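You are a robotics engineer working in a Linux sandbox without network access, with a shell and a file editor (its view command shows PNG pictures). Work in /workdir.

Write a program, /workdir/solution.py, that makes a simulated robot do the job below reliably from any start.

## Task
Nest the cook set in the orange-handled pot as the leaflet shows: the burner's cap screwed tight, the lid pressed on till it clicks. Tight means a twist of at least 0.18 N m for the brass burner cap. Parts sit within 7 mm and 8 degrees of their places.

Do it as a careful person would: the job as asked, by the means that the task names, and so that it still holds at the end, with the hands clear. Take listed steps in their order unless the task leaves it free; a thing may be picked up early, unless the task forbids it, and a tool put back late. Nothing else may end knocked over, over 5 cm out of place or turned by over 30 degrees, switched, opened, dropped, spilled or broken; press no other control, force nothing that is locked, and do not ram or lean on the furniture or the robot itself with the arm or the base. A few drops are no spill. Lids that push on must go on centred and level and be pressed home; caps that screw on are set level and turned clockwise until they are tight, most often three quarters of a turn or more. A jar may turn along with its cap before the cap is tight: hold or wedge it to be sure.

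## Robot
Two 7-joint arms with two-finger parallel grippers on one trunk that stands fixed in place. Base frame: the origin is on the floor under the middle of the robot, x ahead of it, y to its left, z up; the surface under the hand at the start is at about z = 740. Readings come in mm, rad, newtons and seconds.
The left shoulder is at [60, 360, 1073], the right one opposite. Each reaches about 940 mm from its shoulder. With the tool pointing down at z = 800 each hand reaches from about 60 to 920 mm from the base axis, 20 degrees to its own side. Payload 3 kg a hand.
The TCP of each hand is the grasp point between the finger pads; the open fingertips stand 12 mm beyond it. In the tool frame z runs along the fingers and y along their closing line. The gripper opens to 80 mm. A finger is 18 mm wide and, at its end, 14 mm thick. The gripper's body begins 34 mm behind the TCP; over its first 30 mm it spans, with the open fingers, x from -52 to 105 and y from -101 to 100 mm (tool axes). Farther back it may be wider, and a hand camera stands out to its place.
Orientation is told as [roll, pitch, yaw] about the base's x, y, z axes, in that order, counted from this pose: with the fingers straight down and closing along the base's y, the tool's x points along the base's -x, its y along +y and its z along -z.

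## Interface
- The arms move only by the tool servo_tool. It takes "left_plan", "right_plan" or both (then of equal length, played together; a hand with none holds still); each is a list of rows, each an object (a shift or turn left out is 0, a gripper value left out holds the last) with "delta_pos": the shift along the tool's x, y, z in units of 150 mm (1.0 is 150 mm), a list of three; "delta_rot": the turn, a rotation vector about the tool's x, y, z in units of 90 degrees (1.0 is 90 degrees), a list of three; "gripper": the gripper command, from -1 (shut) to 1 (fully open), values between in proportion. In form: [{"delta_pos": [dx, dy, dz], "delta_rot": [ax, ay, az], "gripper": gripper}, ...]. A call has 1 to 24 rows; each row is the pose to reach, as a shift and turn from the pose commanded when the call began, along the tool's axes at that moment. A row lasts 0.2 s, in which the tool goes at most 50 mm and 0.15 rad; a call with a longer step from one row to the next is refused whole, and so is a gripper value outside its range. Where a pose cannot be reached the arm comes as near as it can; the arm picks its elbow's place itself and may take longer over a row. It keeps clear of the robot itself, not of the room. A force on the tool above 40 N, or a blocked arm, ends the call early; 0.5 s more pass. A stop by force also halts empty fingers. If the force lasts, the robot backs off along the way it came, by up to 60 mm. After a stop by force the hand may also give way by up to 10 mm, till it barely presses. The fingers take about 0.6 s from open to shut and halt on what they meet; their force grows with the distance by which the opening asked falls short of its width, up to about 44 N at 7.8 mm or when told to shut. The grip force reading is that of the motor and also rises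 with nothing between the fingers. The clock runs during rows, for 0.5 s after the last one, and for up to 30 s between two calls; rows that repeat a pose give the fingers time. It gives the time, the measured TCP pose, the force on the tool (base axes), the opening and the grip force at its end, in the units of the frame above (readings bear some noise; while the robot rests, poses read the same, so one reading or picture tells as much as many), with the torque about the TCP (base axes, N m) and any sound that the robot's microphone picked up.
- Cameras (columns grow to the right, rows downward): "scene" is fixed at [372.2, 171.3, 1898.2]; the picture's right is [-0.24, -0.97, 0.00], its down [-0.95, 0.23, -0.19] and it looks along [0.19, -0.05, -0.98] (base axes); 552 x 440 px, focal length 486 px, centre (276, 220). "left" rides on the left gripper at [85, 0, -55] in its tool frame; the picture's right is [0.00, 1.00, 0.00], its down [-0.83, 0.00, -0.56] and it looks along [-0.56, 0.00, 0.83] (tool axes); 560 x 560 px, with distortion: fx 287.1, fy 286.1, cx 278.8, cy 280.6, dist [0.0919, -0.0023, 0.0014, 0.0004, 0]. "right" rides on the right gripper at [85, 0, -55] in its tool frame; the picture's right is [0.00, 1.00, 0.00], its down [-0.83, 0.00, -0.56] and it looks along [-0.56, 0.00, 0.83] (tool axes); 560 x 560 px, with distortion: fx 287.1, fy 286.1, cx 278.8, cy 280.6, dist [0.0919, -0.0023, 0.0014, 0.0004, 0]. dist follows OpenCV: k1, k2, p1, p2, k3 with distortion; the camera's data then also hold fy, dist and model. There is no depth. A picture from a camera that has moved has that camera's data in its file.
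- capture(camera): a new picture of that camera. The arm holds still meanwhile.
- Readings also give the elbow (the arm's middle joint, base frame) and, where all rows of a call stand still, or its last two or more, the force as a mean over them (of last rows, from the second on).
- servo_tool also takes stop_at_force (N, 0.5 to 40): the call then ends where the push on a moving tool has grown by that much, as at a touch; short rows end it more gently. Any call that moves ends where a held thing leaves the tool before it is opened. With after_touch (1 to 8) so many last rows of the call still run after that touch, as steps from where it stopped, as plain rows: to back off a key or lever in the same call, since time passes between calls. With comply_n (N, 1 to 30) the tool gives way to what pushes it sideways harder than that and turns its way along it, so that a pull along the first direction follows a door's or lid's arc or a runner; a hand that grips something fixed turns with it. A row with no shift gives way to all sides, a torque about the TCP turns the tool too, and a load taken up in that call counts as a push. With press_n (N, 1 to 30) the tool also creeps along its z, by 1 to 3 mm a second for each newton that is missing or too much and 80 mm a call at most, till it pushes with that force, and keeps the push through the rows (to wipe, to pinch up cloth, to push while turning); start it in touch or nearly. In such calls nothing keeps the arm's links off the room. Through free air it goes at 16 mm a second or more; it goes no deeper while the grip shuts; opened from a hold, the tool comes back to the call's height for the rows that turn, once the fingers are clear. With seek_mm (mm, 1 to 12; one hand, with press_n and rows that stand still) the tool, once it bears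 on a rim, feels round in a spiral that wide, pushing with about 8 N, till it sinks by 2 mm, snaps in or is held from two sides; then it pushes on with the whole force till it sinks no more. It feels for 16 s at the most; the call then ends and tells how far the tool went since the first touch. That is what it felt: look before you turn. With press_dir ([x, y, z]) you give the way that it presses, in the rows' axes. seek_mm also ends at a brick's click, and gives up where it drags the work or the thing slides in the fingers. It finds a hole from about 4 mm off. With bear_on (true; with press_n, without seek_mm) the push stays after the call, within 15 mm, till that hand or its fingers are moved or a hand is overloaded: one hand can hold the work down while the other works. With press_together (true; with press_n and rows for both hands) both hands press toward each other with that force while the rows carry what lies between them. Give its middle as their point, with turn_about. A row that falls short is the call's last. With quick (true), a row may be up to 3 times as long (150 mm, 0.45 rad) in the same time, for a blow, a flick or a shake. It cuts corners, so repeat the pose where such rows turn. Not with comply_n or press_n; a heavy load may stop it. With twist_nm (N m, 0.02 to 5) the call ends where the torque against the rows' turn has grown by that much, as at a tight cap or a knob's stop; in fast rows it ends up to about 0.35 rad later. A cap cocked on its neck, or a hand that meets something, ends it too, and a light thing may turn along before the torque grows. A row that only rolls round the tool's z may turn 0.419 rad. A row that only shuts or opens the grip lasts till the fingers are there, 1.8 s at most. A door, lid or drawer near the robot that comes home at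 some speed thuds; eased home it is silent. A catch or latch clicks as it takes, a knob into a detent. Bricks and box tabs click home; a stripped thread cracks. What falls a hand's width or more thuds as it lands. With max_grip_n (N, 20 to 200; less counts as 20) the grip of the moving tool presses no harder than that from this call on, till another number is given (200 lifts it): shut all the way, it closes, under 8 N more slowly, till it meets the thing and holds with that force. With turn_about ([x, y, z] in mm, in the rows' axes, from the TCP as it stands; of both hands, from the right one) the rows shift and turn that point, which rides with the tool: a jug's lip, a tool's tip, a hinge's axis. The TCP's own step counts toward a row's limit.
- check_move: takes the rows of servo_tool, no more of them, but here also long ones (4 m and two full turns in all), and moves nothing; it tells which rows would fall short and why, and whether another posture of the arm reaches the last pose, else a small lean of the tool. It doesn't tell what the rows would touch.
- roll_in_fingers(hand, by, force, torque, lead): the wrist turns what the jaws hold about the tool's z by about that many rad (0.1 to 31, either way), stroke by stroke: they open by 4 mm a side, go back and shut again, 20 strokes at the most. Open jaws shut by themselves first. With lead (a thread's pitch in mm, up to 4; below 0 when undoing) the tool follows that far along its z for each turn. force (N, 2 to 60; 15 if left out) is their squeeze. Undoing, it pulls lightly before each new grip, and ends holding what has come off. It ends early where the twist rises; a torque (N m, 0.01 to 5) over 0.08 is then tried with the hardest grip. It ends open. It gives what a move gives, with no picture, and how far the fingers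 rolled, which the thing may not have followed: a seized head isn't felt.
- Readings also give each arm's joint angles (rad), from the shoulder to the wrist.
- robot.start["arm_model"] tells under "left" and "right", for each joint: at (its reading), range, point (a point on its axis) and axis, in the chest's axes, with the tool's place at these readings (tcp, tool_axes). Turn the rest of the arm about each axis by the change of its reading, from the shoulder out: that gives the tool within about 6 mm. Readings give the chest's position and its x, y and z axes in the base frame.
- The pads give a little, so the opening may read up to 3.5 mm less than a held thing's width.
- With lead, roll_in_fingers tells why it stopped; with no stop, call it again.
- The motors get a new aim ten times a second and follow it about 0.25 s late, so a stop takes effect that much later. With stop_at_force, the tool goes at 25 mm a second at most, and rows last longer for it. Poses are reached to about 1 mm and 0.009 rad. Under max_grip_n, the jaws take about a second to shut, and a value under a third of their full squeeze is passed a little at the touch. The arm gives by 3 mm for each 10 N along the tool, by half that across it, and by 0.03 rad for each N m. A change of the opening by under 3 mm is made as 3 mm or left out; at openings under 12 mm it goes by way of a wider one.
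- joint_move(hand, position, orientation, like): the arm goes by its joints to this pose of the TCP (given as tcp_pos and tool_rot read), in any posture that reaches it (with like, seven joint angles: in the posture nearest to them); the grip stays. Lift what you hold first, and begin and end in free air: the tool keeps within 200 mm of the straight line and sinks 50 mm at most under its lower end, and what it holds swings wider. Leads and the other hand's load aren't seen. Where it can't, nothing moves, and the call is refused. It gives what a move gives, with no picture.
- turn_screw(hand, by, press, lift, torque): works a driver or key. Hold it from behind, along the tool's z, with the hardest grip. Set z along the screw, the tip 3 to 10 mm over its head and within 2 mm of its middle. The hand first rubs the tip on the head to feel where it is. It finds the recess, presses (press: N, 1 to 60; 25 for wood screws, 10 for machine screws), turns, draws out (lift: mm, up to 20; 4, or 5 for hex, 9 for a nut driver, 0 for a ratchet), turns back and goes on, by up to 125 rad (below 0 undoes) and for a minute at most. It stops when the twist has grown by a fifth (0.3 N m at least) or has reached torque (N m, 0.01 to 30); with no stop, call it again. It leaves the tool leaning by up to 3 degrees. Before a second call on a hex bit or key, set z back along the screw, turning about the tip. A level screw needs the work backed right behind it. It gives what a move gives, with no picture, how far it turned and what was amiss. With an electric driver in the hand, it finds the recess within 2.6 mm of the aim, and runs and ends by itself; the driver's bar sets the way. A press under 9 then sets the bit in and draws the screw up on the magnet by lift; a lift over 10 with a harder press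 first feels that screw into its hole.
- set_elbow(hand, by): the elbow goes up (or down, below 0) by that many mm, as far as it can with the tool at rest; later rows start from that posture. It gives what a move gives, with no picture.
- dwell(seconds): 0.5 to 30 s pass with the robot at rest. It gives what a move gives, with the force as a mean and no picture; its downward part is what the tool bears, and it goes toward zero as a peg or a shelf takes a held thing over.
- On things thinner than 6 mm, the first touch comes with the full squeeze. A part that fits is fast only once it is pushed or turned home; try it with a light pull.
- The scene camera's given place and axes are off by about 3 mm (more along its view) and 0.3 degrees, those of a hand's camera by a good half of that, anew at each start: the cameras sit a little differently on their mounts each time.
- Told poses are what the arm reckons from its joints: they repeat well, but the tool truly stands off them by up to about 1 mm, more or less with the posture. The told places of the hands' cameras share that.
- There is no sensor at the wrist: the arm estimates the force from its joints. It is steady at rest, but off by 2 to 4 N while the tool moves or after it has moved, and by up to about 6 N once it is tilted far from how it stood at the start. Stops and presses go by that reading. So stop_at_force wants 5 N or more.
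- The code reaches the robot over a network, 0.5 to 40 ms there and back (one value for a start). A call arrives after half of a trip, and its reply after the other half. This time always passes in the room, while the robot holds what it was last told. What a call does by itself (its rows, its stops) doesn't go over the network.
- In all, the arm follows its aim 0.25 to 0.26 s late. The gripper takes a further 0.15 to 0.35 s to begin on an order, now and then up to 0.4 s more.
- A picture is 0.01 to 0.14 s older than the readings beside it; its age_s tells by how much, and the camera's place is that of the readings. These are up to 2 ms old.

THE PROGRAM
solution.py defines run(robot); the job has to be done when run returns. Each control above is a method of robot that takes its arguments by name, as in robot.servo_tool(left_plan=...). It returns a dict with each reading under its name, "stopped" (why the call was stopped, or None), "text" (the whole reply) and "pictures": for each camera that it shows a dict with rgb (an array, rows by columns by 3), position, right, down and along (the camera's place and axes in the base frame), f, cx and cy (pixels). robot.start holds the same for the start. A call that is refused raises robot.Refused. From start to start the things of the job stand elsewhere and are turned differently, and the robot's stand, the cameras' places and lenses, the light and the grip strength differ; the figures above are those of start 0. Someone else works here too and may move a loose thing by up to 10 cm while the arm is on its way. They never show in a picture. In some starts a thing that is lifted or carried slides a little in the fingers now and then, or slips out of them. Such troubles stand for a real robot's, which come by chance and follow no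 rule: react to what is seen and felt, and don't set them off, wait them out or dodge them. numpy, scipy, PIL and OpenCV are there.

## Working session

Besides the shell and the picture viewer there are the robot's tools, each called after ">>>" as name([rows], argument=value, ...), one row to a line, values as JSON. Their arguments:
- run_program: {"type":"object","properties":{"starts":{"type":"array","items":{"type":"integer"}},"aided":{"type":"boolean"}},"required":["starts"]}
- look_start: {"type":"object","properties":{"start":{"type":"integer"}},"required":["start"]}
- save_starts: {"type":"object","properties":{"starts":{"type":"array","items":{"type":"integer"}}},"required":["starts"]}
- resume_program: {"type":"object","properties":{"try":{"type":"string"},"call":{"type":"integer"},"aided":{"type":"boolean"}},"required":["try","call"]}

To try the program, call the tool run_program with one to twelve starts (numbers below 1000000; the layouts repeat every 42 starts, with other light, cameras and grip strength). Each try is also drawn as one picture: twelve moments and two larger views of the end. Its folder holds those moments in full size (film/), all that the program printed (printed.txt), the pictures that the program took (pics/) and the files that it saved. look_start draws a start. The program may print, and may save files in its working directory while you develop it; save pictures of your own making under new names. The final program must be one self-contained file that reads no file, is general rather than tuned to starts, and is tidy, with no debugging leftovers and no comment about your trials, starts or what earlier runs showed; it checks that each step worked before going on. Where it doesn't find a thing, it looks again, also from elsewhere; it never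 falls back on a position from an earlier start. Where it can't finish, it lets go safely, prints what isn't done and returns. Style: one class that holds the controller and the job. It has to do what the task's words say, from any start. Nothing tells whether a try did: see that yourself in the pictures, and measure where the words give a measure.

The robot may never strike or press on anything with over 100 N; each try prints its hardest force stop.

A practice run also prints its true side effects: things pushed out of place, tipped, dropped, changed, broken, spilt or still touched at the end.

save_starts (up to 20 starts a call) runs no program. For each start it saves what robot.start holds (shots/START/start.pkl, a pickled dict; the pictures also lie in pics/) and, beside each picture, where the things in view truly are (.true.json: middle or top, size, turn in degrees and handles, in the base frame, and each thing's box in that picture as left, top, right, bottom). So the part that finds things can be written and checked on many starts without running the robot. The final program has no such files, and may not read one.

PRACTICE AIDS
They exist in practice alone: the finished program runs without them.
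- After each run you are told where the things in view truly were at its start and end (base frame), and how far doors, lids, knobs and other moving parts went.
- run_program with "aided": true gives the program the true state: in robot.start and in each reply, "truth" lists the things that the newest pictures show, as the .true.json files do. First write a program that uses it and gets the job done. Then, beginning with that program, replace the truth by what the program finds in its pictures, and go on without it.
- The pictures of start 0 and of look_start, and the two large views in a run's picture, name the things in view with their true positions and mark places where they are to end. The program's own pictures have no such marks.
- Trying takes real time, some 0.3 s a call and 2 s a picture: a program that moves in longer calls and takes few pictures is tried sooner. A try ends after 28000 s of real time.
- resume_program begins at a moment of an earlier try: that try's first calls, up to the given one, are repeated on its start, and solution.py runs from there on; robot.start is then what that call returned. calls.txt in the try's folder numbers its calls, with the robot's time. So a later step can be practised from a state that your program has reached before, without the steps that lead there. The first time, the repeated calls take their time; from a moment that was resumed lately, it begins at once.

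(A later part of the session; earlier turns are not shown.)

```bash
cd /workdir; cat > /tmp/a.py <<'E'
import pickle,json,glob
s=pickle.load(open('shots/0/start.pkl','rb'))
for k,v in s.items():
    if k=='pictures':
        for c,p in v.items():
            print(c,{kk:(vv if kk!='rgb' else vv.shape) for kk,vv in p.items()})
    else: print(k,repr(v)[:3000])
for i in range(20):
    T={}
    for f in glob.glob(f'shots/{i}/pics/*.true.json'):
        for t in json.load(open(f))['things']:
            T[t['name']]=t
    print('---',i)
    for n,t in sorted(T.items()):
        print('  ',n,{k:v for k,v in t.items() if k not in('name','box')})
E
python3 /tmp/a.py
```

```text
stopped None
text 'clock: 0.0\nleft_tcp_pos: [552.6, 207.4, 1062.3]\nleft_tool_rot: [0.0, 0.0, 0.0]\nleft_force: [0.0, 0.0, 0.0]\nleft_ft_torque: [0.0, 0.0, 0.0]\nleft_finger_gap: 79.9\nleft_gripper_force: 0.1\nleft_joint angles: [0.211, -0.086, 0.089, 2.192, 0.009, 1.033, 0.293]\nleft_elbow: [112.0, 341.0, 1394.9]\nright_tcp_pos: [519.6, -178.3, 1048.2]\nright_tool_rot: [0.0, 0.0, 0.0]\nright_force: [0.0, 0.0, 0.0]\nright_ft_torque: [0.0, 0.0, 0.0]\nright_finger_gap: 79.9\nright_gripper_force: 0.0\nright_joint angles: [0.265, -0.133, 0.108, 2.285, 0.017, 0.99, 0.363]\nright_elbow: [96.1, -341.1, 1397.2]\nchest position: [-0.0, 0.2, 1073.0]\nchest axes: [[1.0, 0.0, 0.0], [0.0, 1.0, 0.0], [0.0, 0.0, 1.0]]'
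clock 0.0
left_tcp_pos [552.6, 207.4, 1062.3]
left_tool_rot [0.0, 0.0, 0.0]
left_force [0.0, 0.0, 0.0]
left_ft_torque [0.0, 0.0, 0.0]
left_finger_gap 79.9
left_gripper_force 0.1
left_joint angles [0.211, -0.086, 0.089, 2.192, 0.009, 1.033, 0.293]
left_elbow [112.0, 341.0, 1394.9]
right_tcp_pos [519.6, -178.3, 1048.2]
right_tool_rot [0.0, 0.0, 0.0]
right_force [0.0, 0.0, 0.0]
right_ft_torque [0.0, 0.0, 0.0]
right_finger_gap 79.9
right_gripper_force 0.0
right_joint angles [0.265, -0.133, 0.108, 2.285, 0.017, 0.99, 0.363]
right_elbow [96.1, -341.1, 1397.2]
chest position [-0.0, 0.2, 1073.0]
chest axes [[1.0, 0.0, 0.0], [0.0, 1.0, 0.0], [0.0, 0.0, 1.0]]
scene {'position': array([ 372.2,  171.3, 1898.2]), 'right': array([-0.2367, -0.9716,  0.    ]), 'down': array([-0.9537,  0.2324, -0.1907]), 'along': array([ 0.1852, -0.0451, -0.9817]), 'f': 486.2, 'cx': 276.0, 'cy': 220.0, 'age_s': 0.125, 'rgb': (440, 552, 3)}
right {'position': array([ 434.8, -178.4, 1103. ]), 'right': array([0.e+00, 1.e+00, 7.e-04]), 'down': array([ 8.270e-01, -4.000e-04,  5.621e-01]), 'along': array([ 5.621e-01,  5.000e-04, -8.270e-01]), 'f': 287.1, 'cx': 278.8, 'cy': 280.6, 'fy': 286.1, 'dist': array([ 0.0919, -0.0023,  0.0014,  0.0004,  0.    ]), 'model': 'radial', 'age_s': 0.021, 'rgb': (560, 560, 3)}
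left {'position': array([ 466.4,  207.1, 1116. ]), 'right': array([7.e-04, 1.e+00, 4.e-04]), 'down': array([ 8.268e-01, -8.000e-04,  5.624e-01]), 'along': array([ 0.5624, -0.    , -0.8268]), 'f': 287.1, 'cx': 278.8, 'cy': 280.6, 'fy': 286.1, 'dist': array([ 0.0919, -0.0023,  0.0014,  0.0004,  0.    ]), 'model': 'radial', 'age_s': 0.038, 'rgb': (560, 560, 3)}
arm_model {'left': {'at': [0.21066, -0.08482, 0.08831, 2.19266, 0.00873, 1.03323, 0.29391], 'range': [[-2.86234, 2.86234], [-1.72788, 1.72788], [-2.86234, 2.86234], [0.10472, 3.03687], [-2.86234, 2.86234], [-0.57596, 3.12414], [-3.64774, 2.07694]], 'point': [[60.0, 360.0, 0.0], [60.0, 360.0, 0.0], [33.8, 365.6, 314.9], [112.4, 341.4, 321.8], [468.3, 232.8, 196.2], [468.3, 232.8, 196.2], [552.5, 207.3, 89.2]], 'axis': [[0.0, 0.0, -1.0], [0.2091, 0.9779, 0.0], [0.0829, -0.0177, -0.9964], [0.2942, 0.9557, 0.0075], [-0.8222, 0.2491, 0.5118], [0.2899, 0.9571, 0.0], [-0.0004, 0.0001, 1.0]], 'slides': [False, False, False, False, False, False, False], 'tcp': [552.6, 207.3, -10.8], 'tool_axes': [[-1.0, 0.0003, -0.0004], [0.0003, 1.0, -0.0001], [0.0004, -0.0001, -1.0]]}, 'right': {'at': [0.26616, -0.13317, 0.10804, 2.28464, 0.0171, 0.98943, 0.36355], 'range': [[-2.86234, 2.86234], [-1.72788, 1.72788], [-2.86234, 2.86234], [0.10472, 3.03687], [-2.86234, 2.86234], [-0.57596, 3.12414], [-3.64774, 2.07694]], 'point': [[60.0, -360.0, 0.0], [60.0, -360.0, 0.0], [19.5, -371.0, 313.2], [95.6, -341.1, 324.1], [437.4, -209.5, 182.2], [437.4, -209.5, 182.2], [519.6, -178.2, 75.2]], 'axis': [[0.0, 0.0, 1.0], [-0.263, 0.9648, 0.0], [-0.1282, -0.0349, 0.9911], [-0.3645, 0.9311, -0.0143], [0.7811, 0.2973, -0.5491], [-0.3557, 0.9346, 0.0], [0.0002, 0.0, -1.0]], 'slides': [False, False, False, False, False, False, False], 'tcp': [519.6, -178.2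, -24.8], 'tool_axes': [[-1.0, -0.0002, -0.0002], [-0.0002, 1.0, 0.0], [0.0002, 0.0, -1.0]]}}
--- 0
   black simmer ring {'centre': [799.0, 186.0, 761.0], 'size': [62.0, 62.0, 12.0], 'yaw': -89.0, 'tilt': 0, 'foot_top_z': [755.0, 767.0]}
   brass burner cap {'centre': [818.0, -132.0, 761.0], 'size': [54.0, 54.0, 13.0], 'yaw': -154.0, 'tilt': 0, 'foot_top_z': [755.0, 768.0]}
   brass spirit burner {'centre': [830.0, -13.0, 774.0], 'size': [59.0, 59.0, 38.0], 'yaw': -143.0, 'tilt': 0, 'foot_top_z': [755.0, 793.0]}
   bright inner pot {'centre': [571.0, 255.0, 790.0], 'size': [136.0, 136.0, 69.0], 'yaw': -96.0, 'tilt': 0, 'foot_top_z': [755.0, 824.0]}
   cook set board {'centre': [705.0, 70.0, 747.0], 'size': [880.0, 300.0, 15.0], 'yaw': -89.0, 'tilt': 0, 'foot_top_z': [740.0, 755.0]}
   cook set lid {'centre': [777.0, -350.0, 769.0], 'size': [153.0, 153.0, 28.0], 'yaw': 80.0, 'tilt': 0, 'foot_top_z': [755.0, 783.0]}
   green camp bowl {'centre': [603.0, -140.0, 786.0], 'size': [122.0, 122.0, 61.0], 'yaw': -173.0, 'tilt': 0, 'foot_top_z': [755.0, 816.0]}
   orange camp bowl {'centre': [864.0, 387.0, 779.0], 'size': [108.0, 108.0, 53.0], 'yaw': 21.0, 'tilt': 16, 'foot_top_z': [735.0, 823.0]}
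   orange-handled pot {'centre': [584.0, 68.0, 795.0], 'size': [150.0, 157.0, 80.0], 'yaw': 16.0, 'tilt': 0, 'foot_top_z': [755.0, 835.0]}
   red windshield {'centre': [566.0, 422.0, 779.0], 'size': [94.0, 94.0, 48.0], 'yaw': 63.0, 'tilt': 0, 'foot_top_z': [755.0, 803.0]}
--- 1
   black simmer ring {'centre': [806.0, 215.0, 761.0], 'size': [62.0, 62.0, 12.0], 'yaw': 147.0, 'tilt': 0, 'foot_top_z': [755.0, 767.0]}
   brass burner cap {'centre': [815.0, -165.0, 761.0], 'size': [54.0, 54.0, 13.0], 'yaw': -89.0, 'tilt': 0, 'foot_top_z': [755.0, 768.0]}
   brass spirit burner {'centre': [813.0, 105.0, 774.0], 'size': [59.0, 59.0, 38.0], 'yaw': -51.0, 'tilt': 0, 'foot_top_z': [755.0, 793.0]}
   bright inner pot {'centre': [569.0, 250.0, 790.0], 'size': [136.0, 136.0, 69.0], 'yaw': 165.0, 'tilt': 0, 'foot_top_z': [755.0, 824.0]}
   cook set lid {'centre': [733.0, -381.0, 769.0], 'size': [153.0, 153.0, 28.0], 'yaw': -53.0, 'tilt': 0, 'foot_top_z': [755.0, 783.0]}
   green camp bowl {'centre': [606.0, -124.0, 786.0], 'size': [122.0, 122.0, 61.0], 'yaw': 59.0, 'tilt': 0, 'foot_top_z': [755.0, 816.0]}
   orange camp bowl {'centre': [818.0, 385.0, 782.0], 'size': [108.0, 108.0, 53.0], 'yaw': -114.0, 'tilt': 0, 'foot_top_z': [755.0, 808.0]}
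   orange-handled pot {'centre': [622.0, 63.0, 795.0], 'size': [150.0, 157.0, 80.0], 'yaw': -95.0, 'tilt': 0, 'foot_top_z': [755.0, 835.0]}
   red windshield {'centre': [555.0, 438.0, 777.0], 'size': [94.0, 94.0, 48.0], 'yaw': 125.0, 'tilt': 18, 'foot_top_z': [734.0, 821.0]}
--- 2
   black simmer ring {'centre': [786.0, 295.0, 761.0], 'size': [62.0, 62.0, 12.0], 'yaw': 139.0, 'tilt': 0, 'foot_top_z': [755.0, 767.0]}
   brass burner cap {'centre': [728.0, -104.0, 761.0], 'size': [54.0, 54.0, 13.0], 'yaw': -76.0, 'tilt': 0, 'foot_top_z': [755.0, 768.0]}
   brass spirit burner {'centre': [770.0, 29.0, 774.0], 'size': [59.0, 59.0, 38.0], 'yaw': -25.0, 'tilt': 0, 'foot_top_z': [755.0, 793.0]}
   bright inner pot {'centre': [575.0, 281.0, 790.0], 'size': [136.0, 136.0, 69.0], 'yaw': -17.0, 'tilt': 0, 'foot_top_z': [755.0, 824.0]}
   cook set board {'centre': [660.0, 97.0, 747.0], 'size': [880.0, 300.0, 15.0], 'yaw': -91.0, 'tilt': 0, 'foot_top_z': [740.0, 755.0]}
   cook set lid {'centre': [714.0, -342.0, 769.0], 'size': [153.0, 153.0, 28.0], 'yaw': 166.0, 'tilt': 0, 'foot_top_z': [755.0, 783.0]}
   green camp bowl {'centre': [597.0, -87.0, 786.0], 'size': [122.0, 122.0, 61.0], 'yaw': -91.0, 'tilt': 0, 'foot_top_z': [755.0, 816.0]}
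   orange camp bowl {'centre': [738.0, 548.0, 779.0], 'size': [108.0, 108.0, 53.0], 'yaw': 158.0, 'tilt': 16, 'foot_top_z': [735.0, 824.0]}
   orange-handled pot {'centre': [605.0, 95.0, 795.0], 'size': [150.0, 157.0, 80.0], 'yaw': -171.0, 'tilt': 0, 'foot_top_z': [755.0, 835.0]}
   red windshield {'centre': [581.0, 514.0, 779.0], 'size': [94.0, 94.0, 48.0], 'yaw': 27.0, 'tilt': 0, 'foot_top_z': [755.0, 803.0]}
--- 3
   black simmer ring {'centre': [883.0, 104.0, 761.0], 'size': [62.0, 62.0, 12.0], 'yaw': -116.0, 'tilt': 0, 'foot_top_z': [755.0, 767.0]}
   brass burner cap {'centre': [872.0, -92.0, 761.0], 'size': [54.0, 54.0, 13.0], 'yaw': 104.0, 'tilt': 0, 'foot_top_z': [755.0, 768.0]}
   brass spirit burner {'centre': [840.0, 223.0, 774.0], 'size': [59.0, 59.0, 38.0], 'yaw': 10.0, 'tilt': 0, 'foot_top_z': [755.0, 793.0]}
   bright inner pot {'centre': [639.0, 207.0, 790.0], 'size': [136.0, 136.0, 69.0], 'yaw': -78.0, 'tilt': 0, 'foot_top_z': [755.0, 824.0]}
   cook set board {'centre': [768.0, 26.0, 747.0], 'size': [880.0, 300.0, 15.0], 'yaw': -90.0, 'tilt': 0, 'foot_top_z': [740.0, 755.0]}
   cook set lid {'centre': [819.0, -378.0, 769.0], 'size': [153.0, 153.0, 28.0], 'yaw': 95.0, 'tilt': 0, 'foot_top_z': [755.0, 783.0]}
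   green camp bowl {'centre': [700.0, -150.0, 786.0], 'size': [122.0, 122.0, 61.0], 'yaw': -124.0, 'tilt': 0, 'foot_top_z': [755.0, 816.0]}
   orange camp bowl {'centre': [831.0, 440.0, 782.0], 'size': [108.0, 108.0, 53.0], 'yaw': 26.0, 'tilt': 0, 'foot_top_z': [755.0, 808.0]}
   orange-handled pot {'centre': [735.0, 26.0, 795.0], 'size': [150.0, 157.0, 80.0], 'yaw': -90.0, 'tilt': 0, 'foot_top_z': [755.0, 835.0]}
   red windshield {'centre': [625.0, 455.0, 774.0], 'size': [94.0, 94.0, 48.0], 'yaw': 117.0, 'tilt': 13, 'foot_top_z': [737.0, 810.0]}
--- 4
   black simmer ring {'centre': [760.0, 40.0, 761.0], 'size': [62.0, 62.0, 12.0], 'yaw': -97.0, 'tilt': 0, 'foot_top_z': [755.0, 767.0]}
   brass burner cap {'centre': [710.0, -187.0, 761.0], 'size': [54.0, 54.0, 13.0], 'yaw': -46.0, 'tilt': 0, 'foot_top_z': [755.0, 768.0]}
   brass spirit burner {'centre': [771.0, -88.0, 774.0], 'size': [59.0, 59.0, 38.0], 'yaw': 157.0, 'tilt': 0, 'foot_top_z': [755.0, 793.0]}
   bright inner pot {'centre': [541.0, 244.0, 790.0], 'size': [136.0, 136.0, 69.0], 'yaw': 174.0, 'tilt': 0, 'foot_top_z': [755.0, 824.0]}
   cook set board {'centre': [658.0, 11.0, 747.0], 'size': [880.0, 300.0, 15.0], 'yaw': -91.0, 'tilt': 0, 'foot_top_z': [740.0, 755.0]}
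   cook set leaflet {'centre': [932.0, 104.0, 873.0], 'size': [420.0, 193.0, 265.0], 'yaw': -91.0, 'tilt': 0, 'foot_top_z': [740.0, 1005.0]}
   cook set lid {'centre': [728.0, -410.0, 769.0], 'size': [153.0, 153.0, 28.0], 'yaw': 17.0, 'tilt': 0, 'foot_top_z': [755.0, 783.0]}
   green camp bowl {'centre': [532.0, -277.0, 786.0], 'size': [122.0, 122.0, 61.0], 'yaw': -3.0, 'tilt': 0, 'foot_top_z': [755.0, 816.0]}
   orange camp bowl {'centre': [714.0, 422.0, 782.0], 'size': [108.0, 108.0, 53.0], 'yaw': -104.0, 'tilt': 0, 'foot_top_z': [755.0, 808.0]}
   orange-handled pot {'centre': [577.0, 47.0, 795.0], 'size': [150.0, 157.0, 80.0], 'yaw': 116.0, 'tilt': 0, 'foot_top_z': [755.0, 835.0]}
   red windshield {'centre': [501.0, 402.0, 777.0], 'size': [94.0, 94.0, 48.0], 'yaw': 110.0, 'tilt': 17, 'foot_top_z': [736.0, 817.0]}
--- 5
   black simmer ring {'centre': [755.0, 201.0, 761.0], 'size': [62.0, 62.0, 12.0], 'yaw': -100.0, 'tilt': 0, 'foot_top_z': [755.0, 767.0]}
   brass burner cap {'centre': [782.0, -227.0, 761.0], 'size': [54.0, 54.0, 13.0], 'yaw': -11.0, 'tilt': 0, 'foot_top_z': [755.0, 768.0]}
   brass spirit burner {'centre': [740.0, 91.0, 774.0], 'size': [59.0, 59.0, 38.0], 'yaw': -28.0, 'tilt': 0, 'foot_top_z': [755.0, 793.0]}
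   bright inner pot {'centre': [613.0, 180.0, 790.0], 'size': [136.0, 136.0, 69.0], 'yaw': -90.0, 'tilt': 0, 'foot_top_z': [755.0, 824.0]}
   cook set board {'centre': [668.0, -10.0, 747.0], 'size': [880.0, 300.0, 15.0], 'yaw': -90.0, 'tilt': 0, 'foot_top_z': [740.0, 755.0]}
   cook set lid {'centre': [674.0, -402.0, 769.0], 'size': [153.0, 153.0, 28.0], 'yaw': -105.0, 'tilt': 0, 'foot_top_z': [755.0, 783.0]}
   green camp bowl {'centre': [581.0, -211.0, 786.0], 'size': [122.0, 122.0, 61.0], 'yaw': 89.0, 'tilt': 0, 'foot_top_z': [755.0, 816.0]}
   orange camp bowl {'centre': [735.0, 362.0, 782.0], 'size': [108.0, 108.0, 53.0], 'yaw': 135.0, 'tilt': 0, 'foot_top_z': [755.0, 808.0]}
   orange-handled pot {'centre': [566.0, -9.0, 795.0], 'size': [150.0, 157.0, 80.0], 'yaw': -122.0, 'tilt': 0, 'foot_top_z': [755.0, 835.0]}
   red windshield {'centre': [524.0, 351.0, 779.0], 'size': [94.0, 94.0, 48.0], 'yaw': 21.0, 'tilt': 0, 'foot_top_z': [755.0, 803.0]}
--- 6
   black simmer ring {'centre': [810.0, 174.0, 761.0], 'size': [62.0, 62.0, 12.0], 'yaw': -95.0, 'tilt': 0, 'foot_top_z': [755.0, 767.0]}
   brass burner cap {'centre': [843.0, 92.0, 761.0], 'size': [54.0, 54.0, 13.0], 'yaw': -104.0, 'tilt': 0, 'foot_top_z': [755.0, 768.0]}
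   brass spirit burner {'centre': [830.0, -84.0, 774.0], 'size': [59.0, 59.0, 38.0], 'yaw': -122.0, 'tilt': 0, 'foot_top_z': [755.0, 793.0]}
   bright inner pot {'centre': [601.0, 192.0, 790.0], 'size': [136.0, 136.0, 69.0], 'yaw': -165.0, 'tilt': 0, 'foot_top_z': [755.0, 824.0]}
   cook set board {'centre': [715.0, -10.0, 747.0], 'size': [880.0, 300.0, 15.0], 'yaw': -89.0, 'tilt': 0, 'foot_top_z': [740.0, 755.0]}
   cook set lid {'centre': [772.0, -253.0, 769.0], 'size': [153.0, 153.0, 28.0], 'yaw': -102.0, 'tilt': 0, 'foot_top_z': [755.0, 783.0]}
   green camp bowl {'centre': [581.0, -184.0, 786.0], 'size': [122.0, 122.0, 61.0], 'yaw': 1.0, 'tilt': 0, 'foot_top_z': [755.0, 816.0]}
   orange camp bowl {'centre': [739.0, 444.0, 779.0], 'size': [108.0, 108.0, 53.0], 'yaw': -51.0, 'tilt': 15, 'foot_top_z': [733.0, 824.0]}
   orange-handled pot {'centre': [568.0, -21.0, 795.0], 'size': [150.0, 157.0, 80.0], 'yaw': 88.0, 'tilt': 0, 'foot_top_z': [755.0, 835.0]}
   red windshield {'centre': [574.0, 425.0, 773.0], 'size': [94.0, 94.0, 48.0], 'yaw': 180.0, 'tilt': 13, 'foot_top_z': [736.0, 811.0]}
--- 7
   black simmer ring {'centre': [762.0, 241.0, 761.0], 'size': [62.0, 62.0, 12.0], 'yaw': -98.0, 'tilt': 0, 'foot_top_z': [755.0, 767.0]}
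   brass burner cap {'centre': [736.0, -105.0, 761.0], 'size': [54.0, 54.0, 13.0], 'yaw': -167.0, 'tilt': 0, 'foot_top_z': [755.0, 768.0]}
   brass spirit burner {'centre': [744.0, 11.0, 774.0], 'size': [59.0, 59.0, 38.0], 'yaw': 13.0, 'tilt': 0, 'foot_top_z': [755.0, 793.0]}
   bright inner pot {'centre': [607.0, 279.0, 790.0], 'size': [136.0, 136.0, 69.0], 'yaw': -91.0, 'tilt': 0, 'foot_top_z': [755.0, 824.0]}
   cook set board {'centre': [658.0, 88.0, 747.0], 'size': [880.0, 300.0, 15.0], 'yaw': -91.0, 'tilt': 0, 'foot_top_z': [740.0, 755.0]}
   cook set lid {'centre': [609.0, -341.0, 769.0], 'size': [153.0, 153.0, 28.0], 'yaw': -7.0, 'tilt': 0, 'foot_top_z': [755.0, 783.0]}
   green camp bowl {'centre': [546.0, -142.0, 786.0], 'size': [122.0, 122.0, 61.0], 'yaw': -116.0, 'tilt': 0, 'foot_top_z': [755.0, 816.0]}
   orange camp bowl {'centre': [766.0, 379.0, 782.0], 'size': [108.0, 108.0, 53.0], 'yaw': 94.0, 'tilt': 0, 'foot_top_z': [755.0, 808.0]}
   orange-handled pot {'centre': [579.0, 90.0, 795.0], 'size': [150.0, 157.0, 80.0], 'yaw': -54.0, 'tilt': 0, 'foot_top_z': [755.0, 835.0]}
   red windshield {'centre': [716.0, 543.0, 775.0], 'size': [94.0, 94.0, 48.0], 'yaw': -123.0, 'tilt': 15, 'foot_top_z': [735.0, 815.0]}
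--- 8
< truncated lines 115-128 >
...[767.0, -84.0, 774.0], 'size': [59.0, 59.0, 38.0], 'yaw': 3.0, 'tilt': 0, 'foot_top_z': [755.0, 793.0]}
   bright inner pot {'centre': [597.0, 228.0, 790.0], 'size': [136.0, 136.0, 69.0], 'yaw': 74.0, 'tilt': 0, 'foot_top_z': [755.0, 824.0]}
   cook set lid {'centre': [776.0, -351.0, 769.0], 'size': [153.0, 153.0, 28.0], 'yaw': -70.0, 'tilt': 0, 'foot_top_z': [755.0, 783.0]}
   green camp bowl {'centre': [620.0, -163.0, 786.0], 'size': [122.0, 122.0, 61.0], 'yaw': 39.0, 'tilt': 0, 'foot_top_z': [755.0, 816.0]}
   orange camp bowl {'centre': [810.0, 342.0, 782.0], 'size': [108.0, 108.0, 53.0], 'yaw': -144.0, 'tilt': 0, 'foot_top_z': [755.0, 808.0]}
   orange-handled pot {'centre': [626.0, 23.0, 795.0], 'size': [150.0, 157.0, 80.0], 'yaw': 92.0, 'tilt': 0, 'foot_top_z': [755.0, 835.0]}
   red windshield {'centre': [563.0, 390.0, 779.0], 'size': [94.0, 94.0, 48.0], 'yaw': -57.0, 'tilt': 0, 'foot_top_z': [755.0, 803.0]}
--- 10
   black simmer ring {'centre': [844.0, 151.0, 761.0], 'size': [62.0, 62.0, 12.0], 'yaw': -150.0, 'tilt': 0, 'foot_top_z': [755.0, 767.0]}
   brass burner cap {'centre': [846.0, 3.0, 761.0], 'size': [54.0, 54.0, 13.0], 'yaw': 5.0, 'tilt': 0, 'foot_top_z': [755.0, 768.0]}
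   brass spirit burner {'centre': [747.0, -1.0, 774.0], 'size': [59.0, 59.0, 38.0], 'yaw': 47.0, 'tilt': 0, 'foot_top_z': [755.0, 793.0]}
   bright inner pot {'centre': [658.0, 204.0, 790.0], 'size': [136.0, 136.0, 69.0], 'yaw': 102.0, 'tilt': 0, 'foot_top_z': [755.0, 824.0]}
   cook set lid {'centre': [701.0, -382.0, 769.0], 'size': [153.0, 153.0, 28.0], 'yaw': 10.0, 'tilt': 0, 'foot_top_z': [755.0, 783.0]}
   green camp bowl {'centre': [712.0, -183.0, 786.0], 'size': [122.0, 122.0, 61.0], 'yaw': -175.0, 'tilt': 0, 'foot_top_z': [755.0, 816.0]}
   orange camp bowl {'centre': [916.0, 345.0, 782.0], 'size': [108.0, 108.0, 53.0], 'yaw': -173.0, 'tilt': 0, 'foot_top_z': [755.0, 808.0]}
   orange-handled pot {'centre': [579.0, 10.0, 791.0], 'size': [150.0, 157.0, 80.0], 'yaw': 160.0, 'tilt': 9, 'foot_top_z': [736.0, 846.0]}
   red windshield {'centre': [618.0, 427.0, 774.0], 'size': [94.0, 94.0, 48.0], 'yaw': 25.0, 'tilt': 14, 'foot_top_z': [735.0, 813.0]}
--- 11
   black simmer ring {'centre': [790.0, 238.0, 761.0], 'size': [62.0, 62.0, 12.0], 'yaw': -62.0, 'tilt': 0, 'foot_top_z': [755.0, 767.0]}
   brass burner cap {'centre': [774.0, -160.0, 761.0], 'size': [54.0, 54.0, 13.0], 'yaw': 56.0, 'tilt': 0, 'foot_top_z': [755.0, 768.0]}
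   brass spirit burner {'centre': [836.0, -14.0, 774.0], 'size': [59.0, 59.0, 38.0], 'yaw': 99.0, 'tilt': 0, 'foot_top_z': [755.0, 793.0]}
   bright inner pot {'centre': [664.0, 253.0, 790.0], 'size': [136.0, 136.0, 69.0], 'yaw': -92.0, 'tilt': 0, 'foot_top_z': [755.0, 824.0]}
   cook set board {'centre': [713.0, 61.0, 747.0], 'size': [880.0, 300.0, 15.0], 'yaw': -92.0, 'tilt': 0, 'foot_top_z': [740.0, 755.0]}
   cook set lid {'centre': [770.0, -327.0, 769.0], 'size': [153.0, 153.0, 28.0], 'yaw': -147.0, 'tilt': 0, 'foot_top_z': [755.0, 783.0]}
   green camp bowl {'centre': [588.0, -108.0, 786.0], 'size': [122.0, 122.0, 61.0], 'yaw': 22.0, 'tilt': 0, 'foot_top_z': [755.0, 816.0]}
   orange camp bowl {'centre': [789.0, 448.0, 782.0], 'size': [108.0, 108.0, 53.0], 'yaw': 45.0, 'tilt': 0, 'foot_top_z': [755.0, 808.0]}
   orange-handled pot {'centre': [612.0, 84.0, 795.0], 'size': [150.0, 157.0, 80.0], 'yaw': 2.0, 'tilt': 0, 'foot_top_z': [755.0, 835.0]}
   red windshield {'centre': [562.0, 443.0, 777.0], 'size': [94.0, 94.0, 48.0], 'yaw': 85.0, 'tilt': 17, 'foot_top_z': [739.0, 814.0]}
--- 12
   black simmer ring {'centre': [824.0, 81.0, 761.0], 'size': [62.0, 62.0, 12.0], 'yaw': 129.0, 'tilt': 0, 'foot_top_z': [755.0, 767.0]}
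   brass burner cap {'centre': [878.0, -192.0, 761.0], 'size': [54.0, 54.0, 13.0], 'yaw': -80.0, 'tilt': 0, 'foot_top_z': [755.0, 768.0]}
   brass spirit burner {'centre': [750.0, -65.0, 774.0], 'size': [59.0, 59.0, 38.0], 'yaw': -175.0, 'tilt': 0, 'foot_top_z': [755.0, 793.0]}
   bright inner pot {'centre': [650.0, 210.0, 790.0], 'size': [136.0, 136.0, 69.0], 'yaw': -110.0, 'tilt': 0, 'foot_top_z': [755.0, 824.0]}
   cook set board {'centre': [766.0, 19.0, 747.0], 'size': [880.0, 300.0, 15.0], 'yaw': -92.0, 'tilt': 0, 'foot_top_z': [740.0, 755.0]}
   cook set lid {'centre': [820.0, -413.0, 769.0], 'size': [153.0, 153.0, 28.0], 'yaw': -173.0, 'tilt': 0, 'foot_top_z': [755.0, 783.0]}
   green camp bowl {'centre': [647.0, -195.0, 786.0], 'size': [122.0, 122.0, 61.0], 'yaw': 100.0, 'tilt': 0, 'foot_top_z': [755.0, 816.0]}
   orange camp bowl {'centre': [838.0, 322.0, 782.0], 'size': [108.0, 108.0, 53.0], 'yaw': 13.0, 'tilt': 0, 'foot_top_z': [755.0, 808.0]}
   orange-handled pot {'centre': [621.0, 21.0, 795.0], 'size': [150.0, 157.0, 80.0], 'yaw': 82.0, 'tilt': 0, 'foot_top_z': [755.0, 835.0]}
   red windshield {'centre': [641.0, 430.0, 777.0], 'size': [94.0, 94.0, 48.0], 'yaw': 6.0, 'tilt': 17, 'foot_top_z': [734.0, 819.0]}
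--- 13
   black simmer ring {'centre': [763.0, 165.0, 761.0], 'size': [62.0, 62.0, 12.0], 'yaw': 137.0, 'tilt': 0, 'foot_top_z': [755.0, 767.0]}
   brass burner cap {'centre': [729.0, -219.0, 761.0], 'size': [54.0, 54.0, 13.0], 'yaw': 180.0, 'tilt': 0, 'foot_top_z': [755.0, 768.0]}
   brass spirit burner {'centre': [792.0, -60.0, 774.0], 'size': [59.0, 59.0, 38.0], 'yaw': 151.0, 'tilt': 0, 'foot_top_z': [755.0, 793.0]}
   bright inner pot {'centre': [576.0, 177.0, 790.0], 'size': [136.0, 136.0, 69.0], 'yaw': -116.0, 'tilt': 0, 'foot_top_z': [755.0, 824.0]}
   cook set board {'centre': [668.0, -10.0, 747.0], 'size': [880.0, 300.0, 15.0], 'yaw': -90.0, 'tilt': 0, 'foot_top_z': [740.0, 755.0]}
   cook set lid {'centre': [723.0, -395.0, 769.0], 'size': [153.0, 153.0, 28.0], 'yaw': 65.0, 'tilt': 0, 'foot_top_z': [755.0, 783.0]}
   green camp bowl {'centre': [608.0, -195.0, 786.0], 'size': [122.0, 122.0, 61.0], 'yaw': -90.0, 'tilt': 0, 'foot_top_z': [755.0, 816.0]}
   orange camp bowl {'centre': [812.0, 372.0, 782.0], 'size': [108.0, 108.0, 53.0], 'yaw': 154.0, 'tilt': 0, 'foot_top_z': [755.0, 808.0]}
   orange-handled pot {'centre': [635.0, -10.0, 795.0], 'size': [150.0, 157.0, 80.0], 'yaw': -90.0, 'tilt': 0, 'foot_top_z': [755.0, 835.0]}
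   red windshield {'centre': [523.0, 422.0, 773.0], 'size': [94.0, 94.0, 48.0], 'yaw': -126.0, 'tilt': 12, 'foot_top_z': [739.0, 808.0]}
--- 14
   black simmer ring {'centre': [740.0, 194.0, 761.0], 'size': [62.0, 62.0, 12.0], 'yaw': 126.0, 'tilt': 0, 'foot_top_z': [755.0, 767.0]}
   brass burner cap {'centre': [750.0, -176.0, 761.0], 'size': [54.0, 54.0, 13.0], 'yaw': 98.0, 'tilt': 0, 'foot_top_z': [755.0, 768.0]}
   brass spirit burner {'centre': [774.0, -83.0, 774.0], 'size': [59.0, 59.0, 38.0], 'yaw': -83.0, 'tilt': 0, 'foot_top_z': [755.0, 793.0]}
   bright inner pot {'centre': [613.0, 180.0, 790.0], 'size': [136.0, 136.0, 69.0], 'yaw': -90.0, 'tilt': 0, 'foot_top_z': [755.0, 824.0]}
   cook set board {'centre': [668.0, -10.0, 747.0], 'size': [880.0, 300.0, 15.0], 'yaw': -90.0, 'tilt': 0, 'foot_top_z': [740.0, 755.0]}
   cook set lid {'centre': [580.0, -376.0, 769.0], 'size': [153.0, 153.0, 28.0], 'yaw': -43.0, 'tilt': 0, 'foot_top_z': [755.0, 783.0]}
   green camp bowl {'centre': [638.0, -190.0, 786.0], 'size': [122.0, 122.0, 61.0], 'yaw': 2.0, 'tilt': 0, 'foot_top_z': [755.0, 816.0]}
   orange camp bowl {'centre': [807.0, 324.0, 782.0], 'size': [108.0, 108.0, 53.0], 'yaw': 106.0, 'tilt': 0, 'foot_top_z': [755.0, 808.0]}
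   orange-handled pot {'centre': [564.0, -23.0, 795.0], 'size': [150.0, 157.0, 80.0], 'yaw': -77.0, 'tilt': 0, 'foot_top_z': [755.0, 835.0]}
   red windshield {'centre': [632.0, 429.0, 779.0], 'size': [94.0, 94.0, 48.0], 'yaw': -167.0, 'tilt': 0, 'foot_top_z': [755.0, 803.0]}
--- 15
   black simmer ring {'centre': [835.0, 226.0, 761.0], 'size': [62.0, 62.0, 12.0], 'yaw': -106.0, 'tilt': 0, 'foot_top_z': [755.0, 767.0]}
   brass burner cap {'centre': [848.0, -156.0, 761.0], 'size': [54.0, 54.0, 13.0], 'yaw': -179.0, 'tilt': 0, 'foot_top_z': [755.0, 768.0]}
   brass spirit burner {'centre': [818.0, 21.0, 774.0], 'size': [59.0, 59.0, 38.0], 'yaw': -121.0, 'tilt': 0, 'foot_top_z': [755.0, 793.0]}
   bright inner pot {'centre': [660.0, 212.0, 790.0], 'size': [136.0, 136.0, 69.0], 'yaw': -89.0, 'tilt': 0, 'foot_top_z': [755.0, 824.0]}
   cook set board {'centre': [720.0, 23.0, 747.0], 'size': [880.0, 300.0, 15.0], 'yaw': -89.0, 'tilt': 0, 'foot_top_z': [740.0, 755.0]}
   cook set lid {'centre': [775.0, -383.0, 769.0], 'size': [153.0, 153.0, 28.0], 'yaw': 52.0, 'tilt': 0, 'foot_top_z': [755.0, 783.0]}
   green camp bowl {'centre': [561.0, -143.0, 783.0], 'size': [122.0, 122.0, 61.0], 'yaw': -103.0, 'tilt': 14, 'foot_top_z': [736.0, 831.0]}
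   orange camp bowl {'centre': [835.0, 355.0, 782.0], 'size': [108.0, 108.0, 53.0], 'yaw': -115.0, 'tilt': 0, 'foot_top_z': [755.0, 808.0]}
   orange-handled pot {'centre': [686.0, 22.0, 795.0], 'size': [150.0, 157.0, 80.0], 'yaw': -89.0, 'tilt': 0, 'foot_top_z': [755.0, 835.0]}
   red windshield {'centre': [613.0, 444.0, 779.0], 'size': [94.0, 94.0, 48.0], 'yaw': -59.0, 'tilt': 0, 'foot_top_z': [755.0, 803.0]}
--- 16
   black simmer ring {'centre': [706.0, 207.0, 761.0], 'size': [62.0, 62.0, 12.0], 'yaw': 171.0, 'tilt': 0, 'foot_top_z': [755.0, 767.0]}
   brass burner cap {'centre': [789.0, -109.0, 761.0], 'size': [54.0, 54.0, 13.0], 'yaw': -39.0, 'tilt': 0, 'foot_top_z': [755.0, 768.0]}
   brass spirit burner {'centre': [766.0, 12.0, 774.0], 'size': [59.0, 59.0, 38.0], 'yaw': 0.0, 'tilt': 0, 'foot_top_z': [755.0, 793.0]}
   bright inner pot {'centre': [519.0, 237.0, 790.0], 'size': [136.0, 136.0, 69.0], 'yaw': 12.0, 'tilt': 0, 'foot_top_z': [755.0, 824.0]}
   cook set board {'centre': [658.0, 33.0, 747.0], 'size': [880.0, 300.0, 15.0], 'yaw': -89.0, 'tilt': 0, 'foot_top_z': [740.0, 755.0]}
   cook set lid {'centre': [721.0, -334.0, 769.0], 'size': [153.0, 153.0, 28.0], 'yaw': 30.0, 'tilt': 0, 'foot_top_z': [755.0, 783.0]}
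   green camp bowl {'centre': [602.0, -153.0, 786.0], 'size': [122.0, 122.0, 61.0], 'yaw': -89.0, 'tilt': 0, 'foot_top_z': [755.0, 816.0]}
   orange camp bowl {'centre': [721.0, 449.0, 782.0], 'size': [108.0, 108.0, 53.0], 'yaw': -15.0, 'tilt': 0, 'foot_top_z': [755.0, 808.0]}
   orange-handled pot {'centre': [599.0, 38.0, 795.0], 'size': [150.0, 157.0, 80.0], 'yaw': 125.0, 'tilt': 0, 'foot_top_z': [755.0, 835.0]}
   red windshield {'centre': [556.0, 421.0, 779.0], 'size': [94.0, 94.0, 48.0], 'yaw': 82.0, 'tilt': 0, 'foot_top_z': [755.0, 803.0]}
--- 17
   black simmer ring {'centre': [850.0, 233.0, 761.0], 'size': [62.0, 62.0, 12.0], 'yaw': -89.0, 'tilt': 0, 'foot_top_z': [755.0, 767.0]}
   brass burner cap {'centre': [750.0, 81.0, 761.0], 'size': [54.0, 54.0, 13.0], 'yaw': -166.0, 'tilt': 0, 'foot_top_z': [755.0, 768.0]}
   brass spirit burner {'centre': [828.0, -16.0, 774.0], 'size': [59.0, 59.0, 38.0], 'yaw': -146.0, 'tilt': 0, 'foot_top_z': [755.0, 793.0]}
   bright inner pot {'centre': [673.0, 294.0, 790.0], 'size': [136.0, 136.0, 69.0], 'yaw': -90.0, 'tilt': 0, 'foot_top_z': [755.0, 824.0]}
   cook set board {'centre': [728.0, 104.0, 747.0], 'size': [880.0, 300.0, 15.0], 'yaw': -90.0, 'tilt': 0, 'foot_top_z': [740.0, 755.0]}
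   cook set lid {'centre': [737.0, -347.0, 767.0], 'size': [153.0, 153.0, 28.0], 'yaw': -112.0, 'tilt': 11, 'foot_top_z': [734.0, 800.0]}
   green camp bowl {'centre': [649.0, -91.0, 786.0], 'size': [122.0, 122.0, 61.0], 'yaw': 82.0, 'tilt': 0, 'foot_top_z': [755.0, 816.0]}
   orange camp bowl {'centre': [868.0, 423.0, 782.0], 'size': [108.0, 108.0, 53.0], 'yaw': -37.0, 'tilt': 0, 'foot_top_z': [755.0, 808.0]}
   orange-handled pot {'centre': [592.0, 124.0, 795.0], 'size': [150.0, 157.0, 80.0], 'yaw': 94.0, 'tilt': 0, 'foot_top_z': [755.0, 835.0]}
   red windshield {'centre': [648.0, 512.0, 779.0], 'size': [94.0, 94.0, 48.0], 'yaw': 71.0, 'tilt': 0, 'foot_top_z': [755.0, 803.0]}
--- 18
   black simmer ring {'centre': [799.0, 70.0, 761.0], 'size': [62.0, 62.0, 12.0], 'yaw': 11.0, 'tilt': 0, 'foot_top_z': [755.0, 767.0]}
   brass burner cap {'centre': [717.0, -268.0, 761.0], 'size': [54.0, 54.0, 13.0], 'yaw': 4.0, 'tilt': 0, 'foot_top_z': [755.0, 768.0]}
   brass spirit burner {'centre': [818.0, -137.0, 774.0], 'size': [59.0, 59.0, 38.0], 'yaw': 151.0, 'tilt': 0, 'foot_top_z': [755.0, 793.0]}
   bright inner pot {'centre': [656.0, 66.0, 790.0], 'size': [136.0, 136.0, 69.0], 'yaw': -89.0, 'tilt': 0, 'foot_top_z': [755.0, 824.0]}
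   cook set board {'centre': [715.0, -123.0, 747.0], 'size': [880.0, 300.0, 15.0], 'yaw': -89.0, 'tilt': 0, 'foot_top_z': [740.0, 755.0]}
   cook set lid {'centre': [801.0, -527.0, 769.0], 'size': [153.0, 153.0, 28.0], 'yaw': -112.0, 'tilt': 0, 'foot_top_z': [755.0, 783.0]}
   green camp bowl {'centre': [596.0, -382.0, 786.0], 'size': [122.0, 122.0, 61.0], 'yaw': 79.0, 'tilt': 0, 'foot_top_z': [755.0, 816.0]}
   orange camp bowl {'centre': [761.0, 292.0, 782.0], 'size': [108.0, 108.0, 53.0], 'yaw': 93.0, 'tilt': 0, 'foot_top_z': [755.0, 808.0]}
   orange-handled pot {'centre': [655.0, -121.0, 795.0], 'size': [150.0, 157.0, 80.0], 'yaw': -28.0, 'tilt': 0, 'foot_top_z': [755.0, 835.0]}
   red windshield {'centre': [621.0, 239.0, 779.0], 'size': [94.0, 94.0, 48.0], 'yaw': 32.0, 'tilt': 0, 'foot_top_z': [755.0, 803.0]}
--- 19
   black simmer ring {'centre': [795.0, 259.0, 761.0], 'size': [62.0, 62.0, 12.0], 'yaw': 99.0, 'tilt': 0, 'foot_top_z': [755.0, 767.0]}
   brass burner cap {'centre': [724.0, -165.0, 761.0], 'size': [54.0, 54.0, 13.0], 'yaw': 59.0, 'tilt': 0, 'foot_top_z': [755.0, 768.0]}
   brass spirit burner {'centre': [779.0, -20.0, 774.0], 'size': [59.0, 59.0, 38.0], 'yaw': -134.0, 'tilt': 0, 'foot_top_z': [755.0, 793.0]}
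   bright inner pot {'centre': [594.0, 276.0, 790.0], 'size': [136.0, 136.0, 69.0], 'yaw': -97.0, 'tilt': 0, 'foot_top_z': [755.0, 824.0]}
   cook set board {'centre': [701.0, 46.0, 747.0], 'size': [880.0, 300.0, 15.0], 'yaw': -88.0, 'tilt': 0, 'foot_top_z': [740.0, 755.0]}
   cook set lid {'centre': [694.0, -345.0, 769.0], 'size': [153.0, 153.0, 28.0], 'yaw': -59.0, 'tilt': 0, 'foot_top_z': [755.0, 783.0]}
   green camp bowl {'centre': [566.0, -164.0, 786.0], 'size': [122.0, 122.0, 61.0], 'yaw': 100.0, 'tilt': 0, 'foot_top_z': [755.0, 816.0]}
   green hiking shorts {'centre': [579.0, -642.0, 773.0], 'corners': [[453.0, -673.0, 743.0], [582.0, -777.0, 748.0], [702.0, -702.0, 750.0], [617.0, -518.0, 741.0]], 'top_z': 859.0, 'own_corners': [[532.0, -632.0, 741.0], [537.0, -749.0, 741.0], [646.0, -764.0, 745.0], [672.0, -615.0, 743.0]], 'lies_open': 0.19, 'neck': [601.0, -719.0, 741.0]}
   orange camp bowl {'centre': [778.0, 484.0, 782.0], 'size': [108.0, 108.0, 53.0], 'yaw': -69.0, 'tilt': 0, 'foot_top_z': [755.0, 808.0]}
   orange-handled pot {'centre': [596.0, 34.0, 795.0], 'size': [150.0, 157.0, 80.0], 'yaw': 53.0, 'tilt': 0, 'foot_top_z': [755.0, 835.0]}
   red windshield {'centre': [578.0, 457.0, 779.0], 'size': [94.0, 94.0, 48.0], 'yaw': 47.0, 'tilt': 0, 'foot_top_z': [755.0, 803.0]}
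```

```bash
cd /workdir; mkdir -p v; python3 -c "
import cv2,numpy as np
ims=[cv2.imread(f'shots/{i}/pics/000_scene.png') for i in range(12)]
print([i.shape for i in ims])
cv2.imwrite('v/a.png',np.vstack([np.hstack(ims[r*3:r*3+3]) for r in range(4)]))
"
```

```text
[(440, 552, 3), (440, 552, 3), (440, 552, 3), (440, 552, 3), (440, 552, 3), (440, 552, 3), (440, 552, 3), (440, 552, 3), (440, 552, 3), (440, 552, 3), (440, 552, 3), (440, 552, 3)]
```

View /workdir/v/a.png

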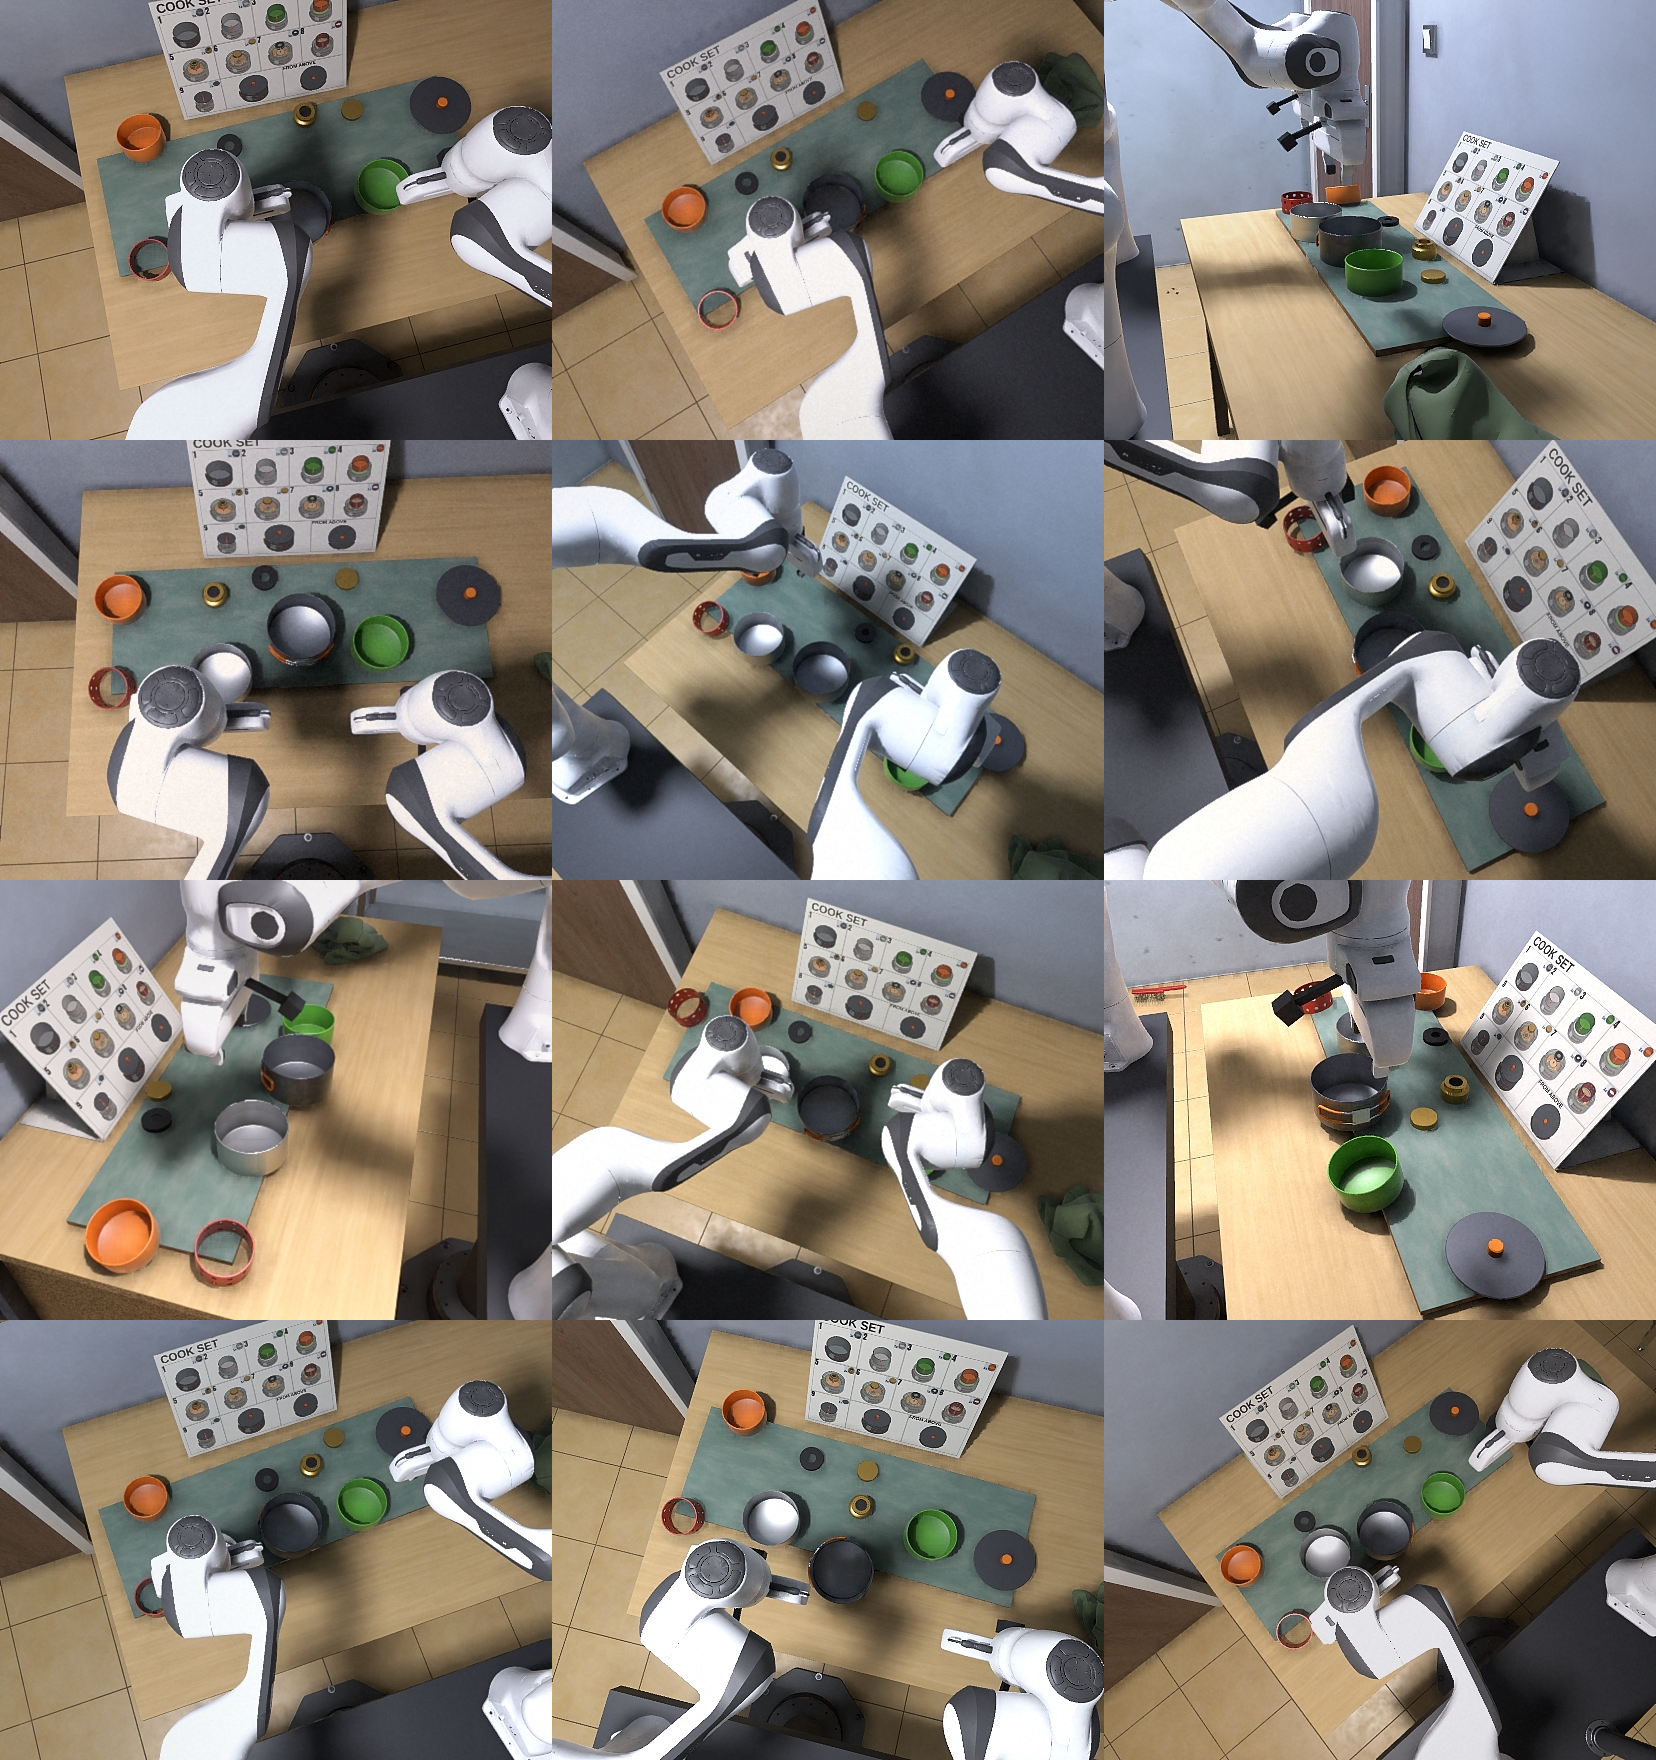

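>>> save_starts(starts=[20,21,22,23,24,25,26,27,28,29,30,31,32,33,34,35,36,37,38,39])

```text
shots/20: start.pkl, pics/000_scene.true.json, pics/000_right.true.json, pics/000_left.true.json
shots/21: start.pkl, pics/000_scene.true.json, pics/000_right.true.json, pics/000_left.true.json
shots/22: start.pkl, pics/000_scene.true.json, pics/000_right.true.json, pics/000_left.true.json
shots/23: start.pkl, pics/000_scene.true.json, pics/000_right.true.json, pics/000_left.true.json
shots/24: start.pkl, pics/000_scene.true.json, pics/000_right.true.json, pics/000_left.true.json
shots/25: start.pkl, pics/000_scene.true.json, pics/000_right.true.json, pics/000_left.true.json
shots/26: start.pkl, pics/000_scene.true.json, pics/000_right.true.json, pics/000_left.true.json
shots/27: start.pkl, pics/000_scene.true.json, pics/000_right.true.json, pics/000_left.true.json
shots/28: start.pkl, pics/000_scene.true.json, pics/000_right.true.json, pics/000_left.true.json
shots/29: start.pkl, pics/000_scene.true.json, pics/000_right.true.json, pics/000_left.true.json
shots/30: start.pkl, pics/000_scene.true.json, pics/000_right.true.json, pics/000_left.true.json
shots/31: start.pkl, pics/000_scene.true.json, pics/000_right.true.json, pics/000_left.true.json
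shots/32: start.pkl, pics/000_scene.true.json, pics/000_right.true.json, pics/000_left.true.json
shots/33: start.pkl, pics/000_scene.true.json, pics/000_right.true.json, pics/000_left.true.json
shots/34: start.pkl, pics/000_scene.true.json, pics/000_right.true.json, pics/000_left.true.json
shots/35: start.pkl, pics/000_scene.true.json, pics/000_right.true.json, pics/000_left.true.json
shots/36: start.pkl, pics/000_scene.true.json, pics/000_right.true.json, pics/000_left.true.json
shots/37: start.pkl, pics/000_scene.true.json, pics/000_right.true.json, pics/000_left.true.json
shots/38: start.pkl, pics/000_scene.true.json, pics/000_right.true.json, pics/000_left.true.json
shots/39: start.pkl, pics/000_scene.true.json, pics/000_right.true.json, pics/000_left.true.json
```

>>> save_starts(starts=[40,41])

```text
shots/40: start.pkl, pics/000_scene.true.json, pics/000_right.true.json, pics/000_left.true.json
shots/41: start.pkl, pics/000_scene.true.json, pics/000_right.true.json, pics/000_left.true.json
```

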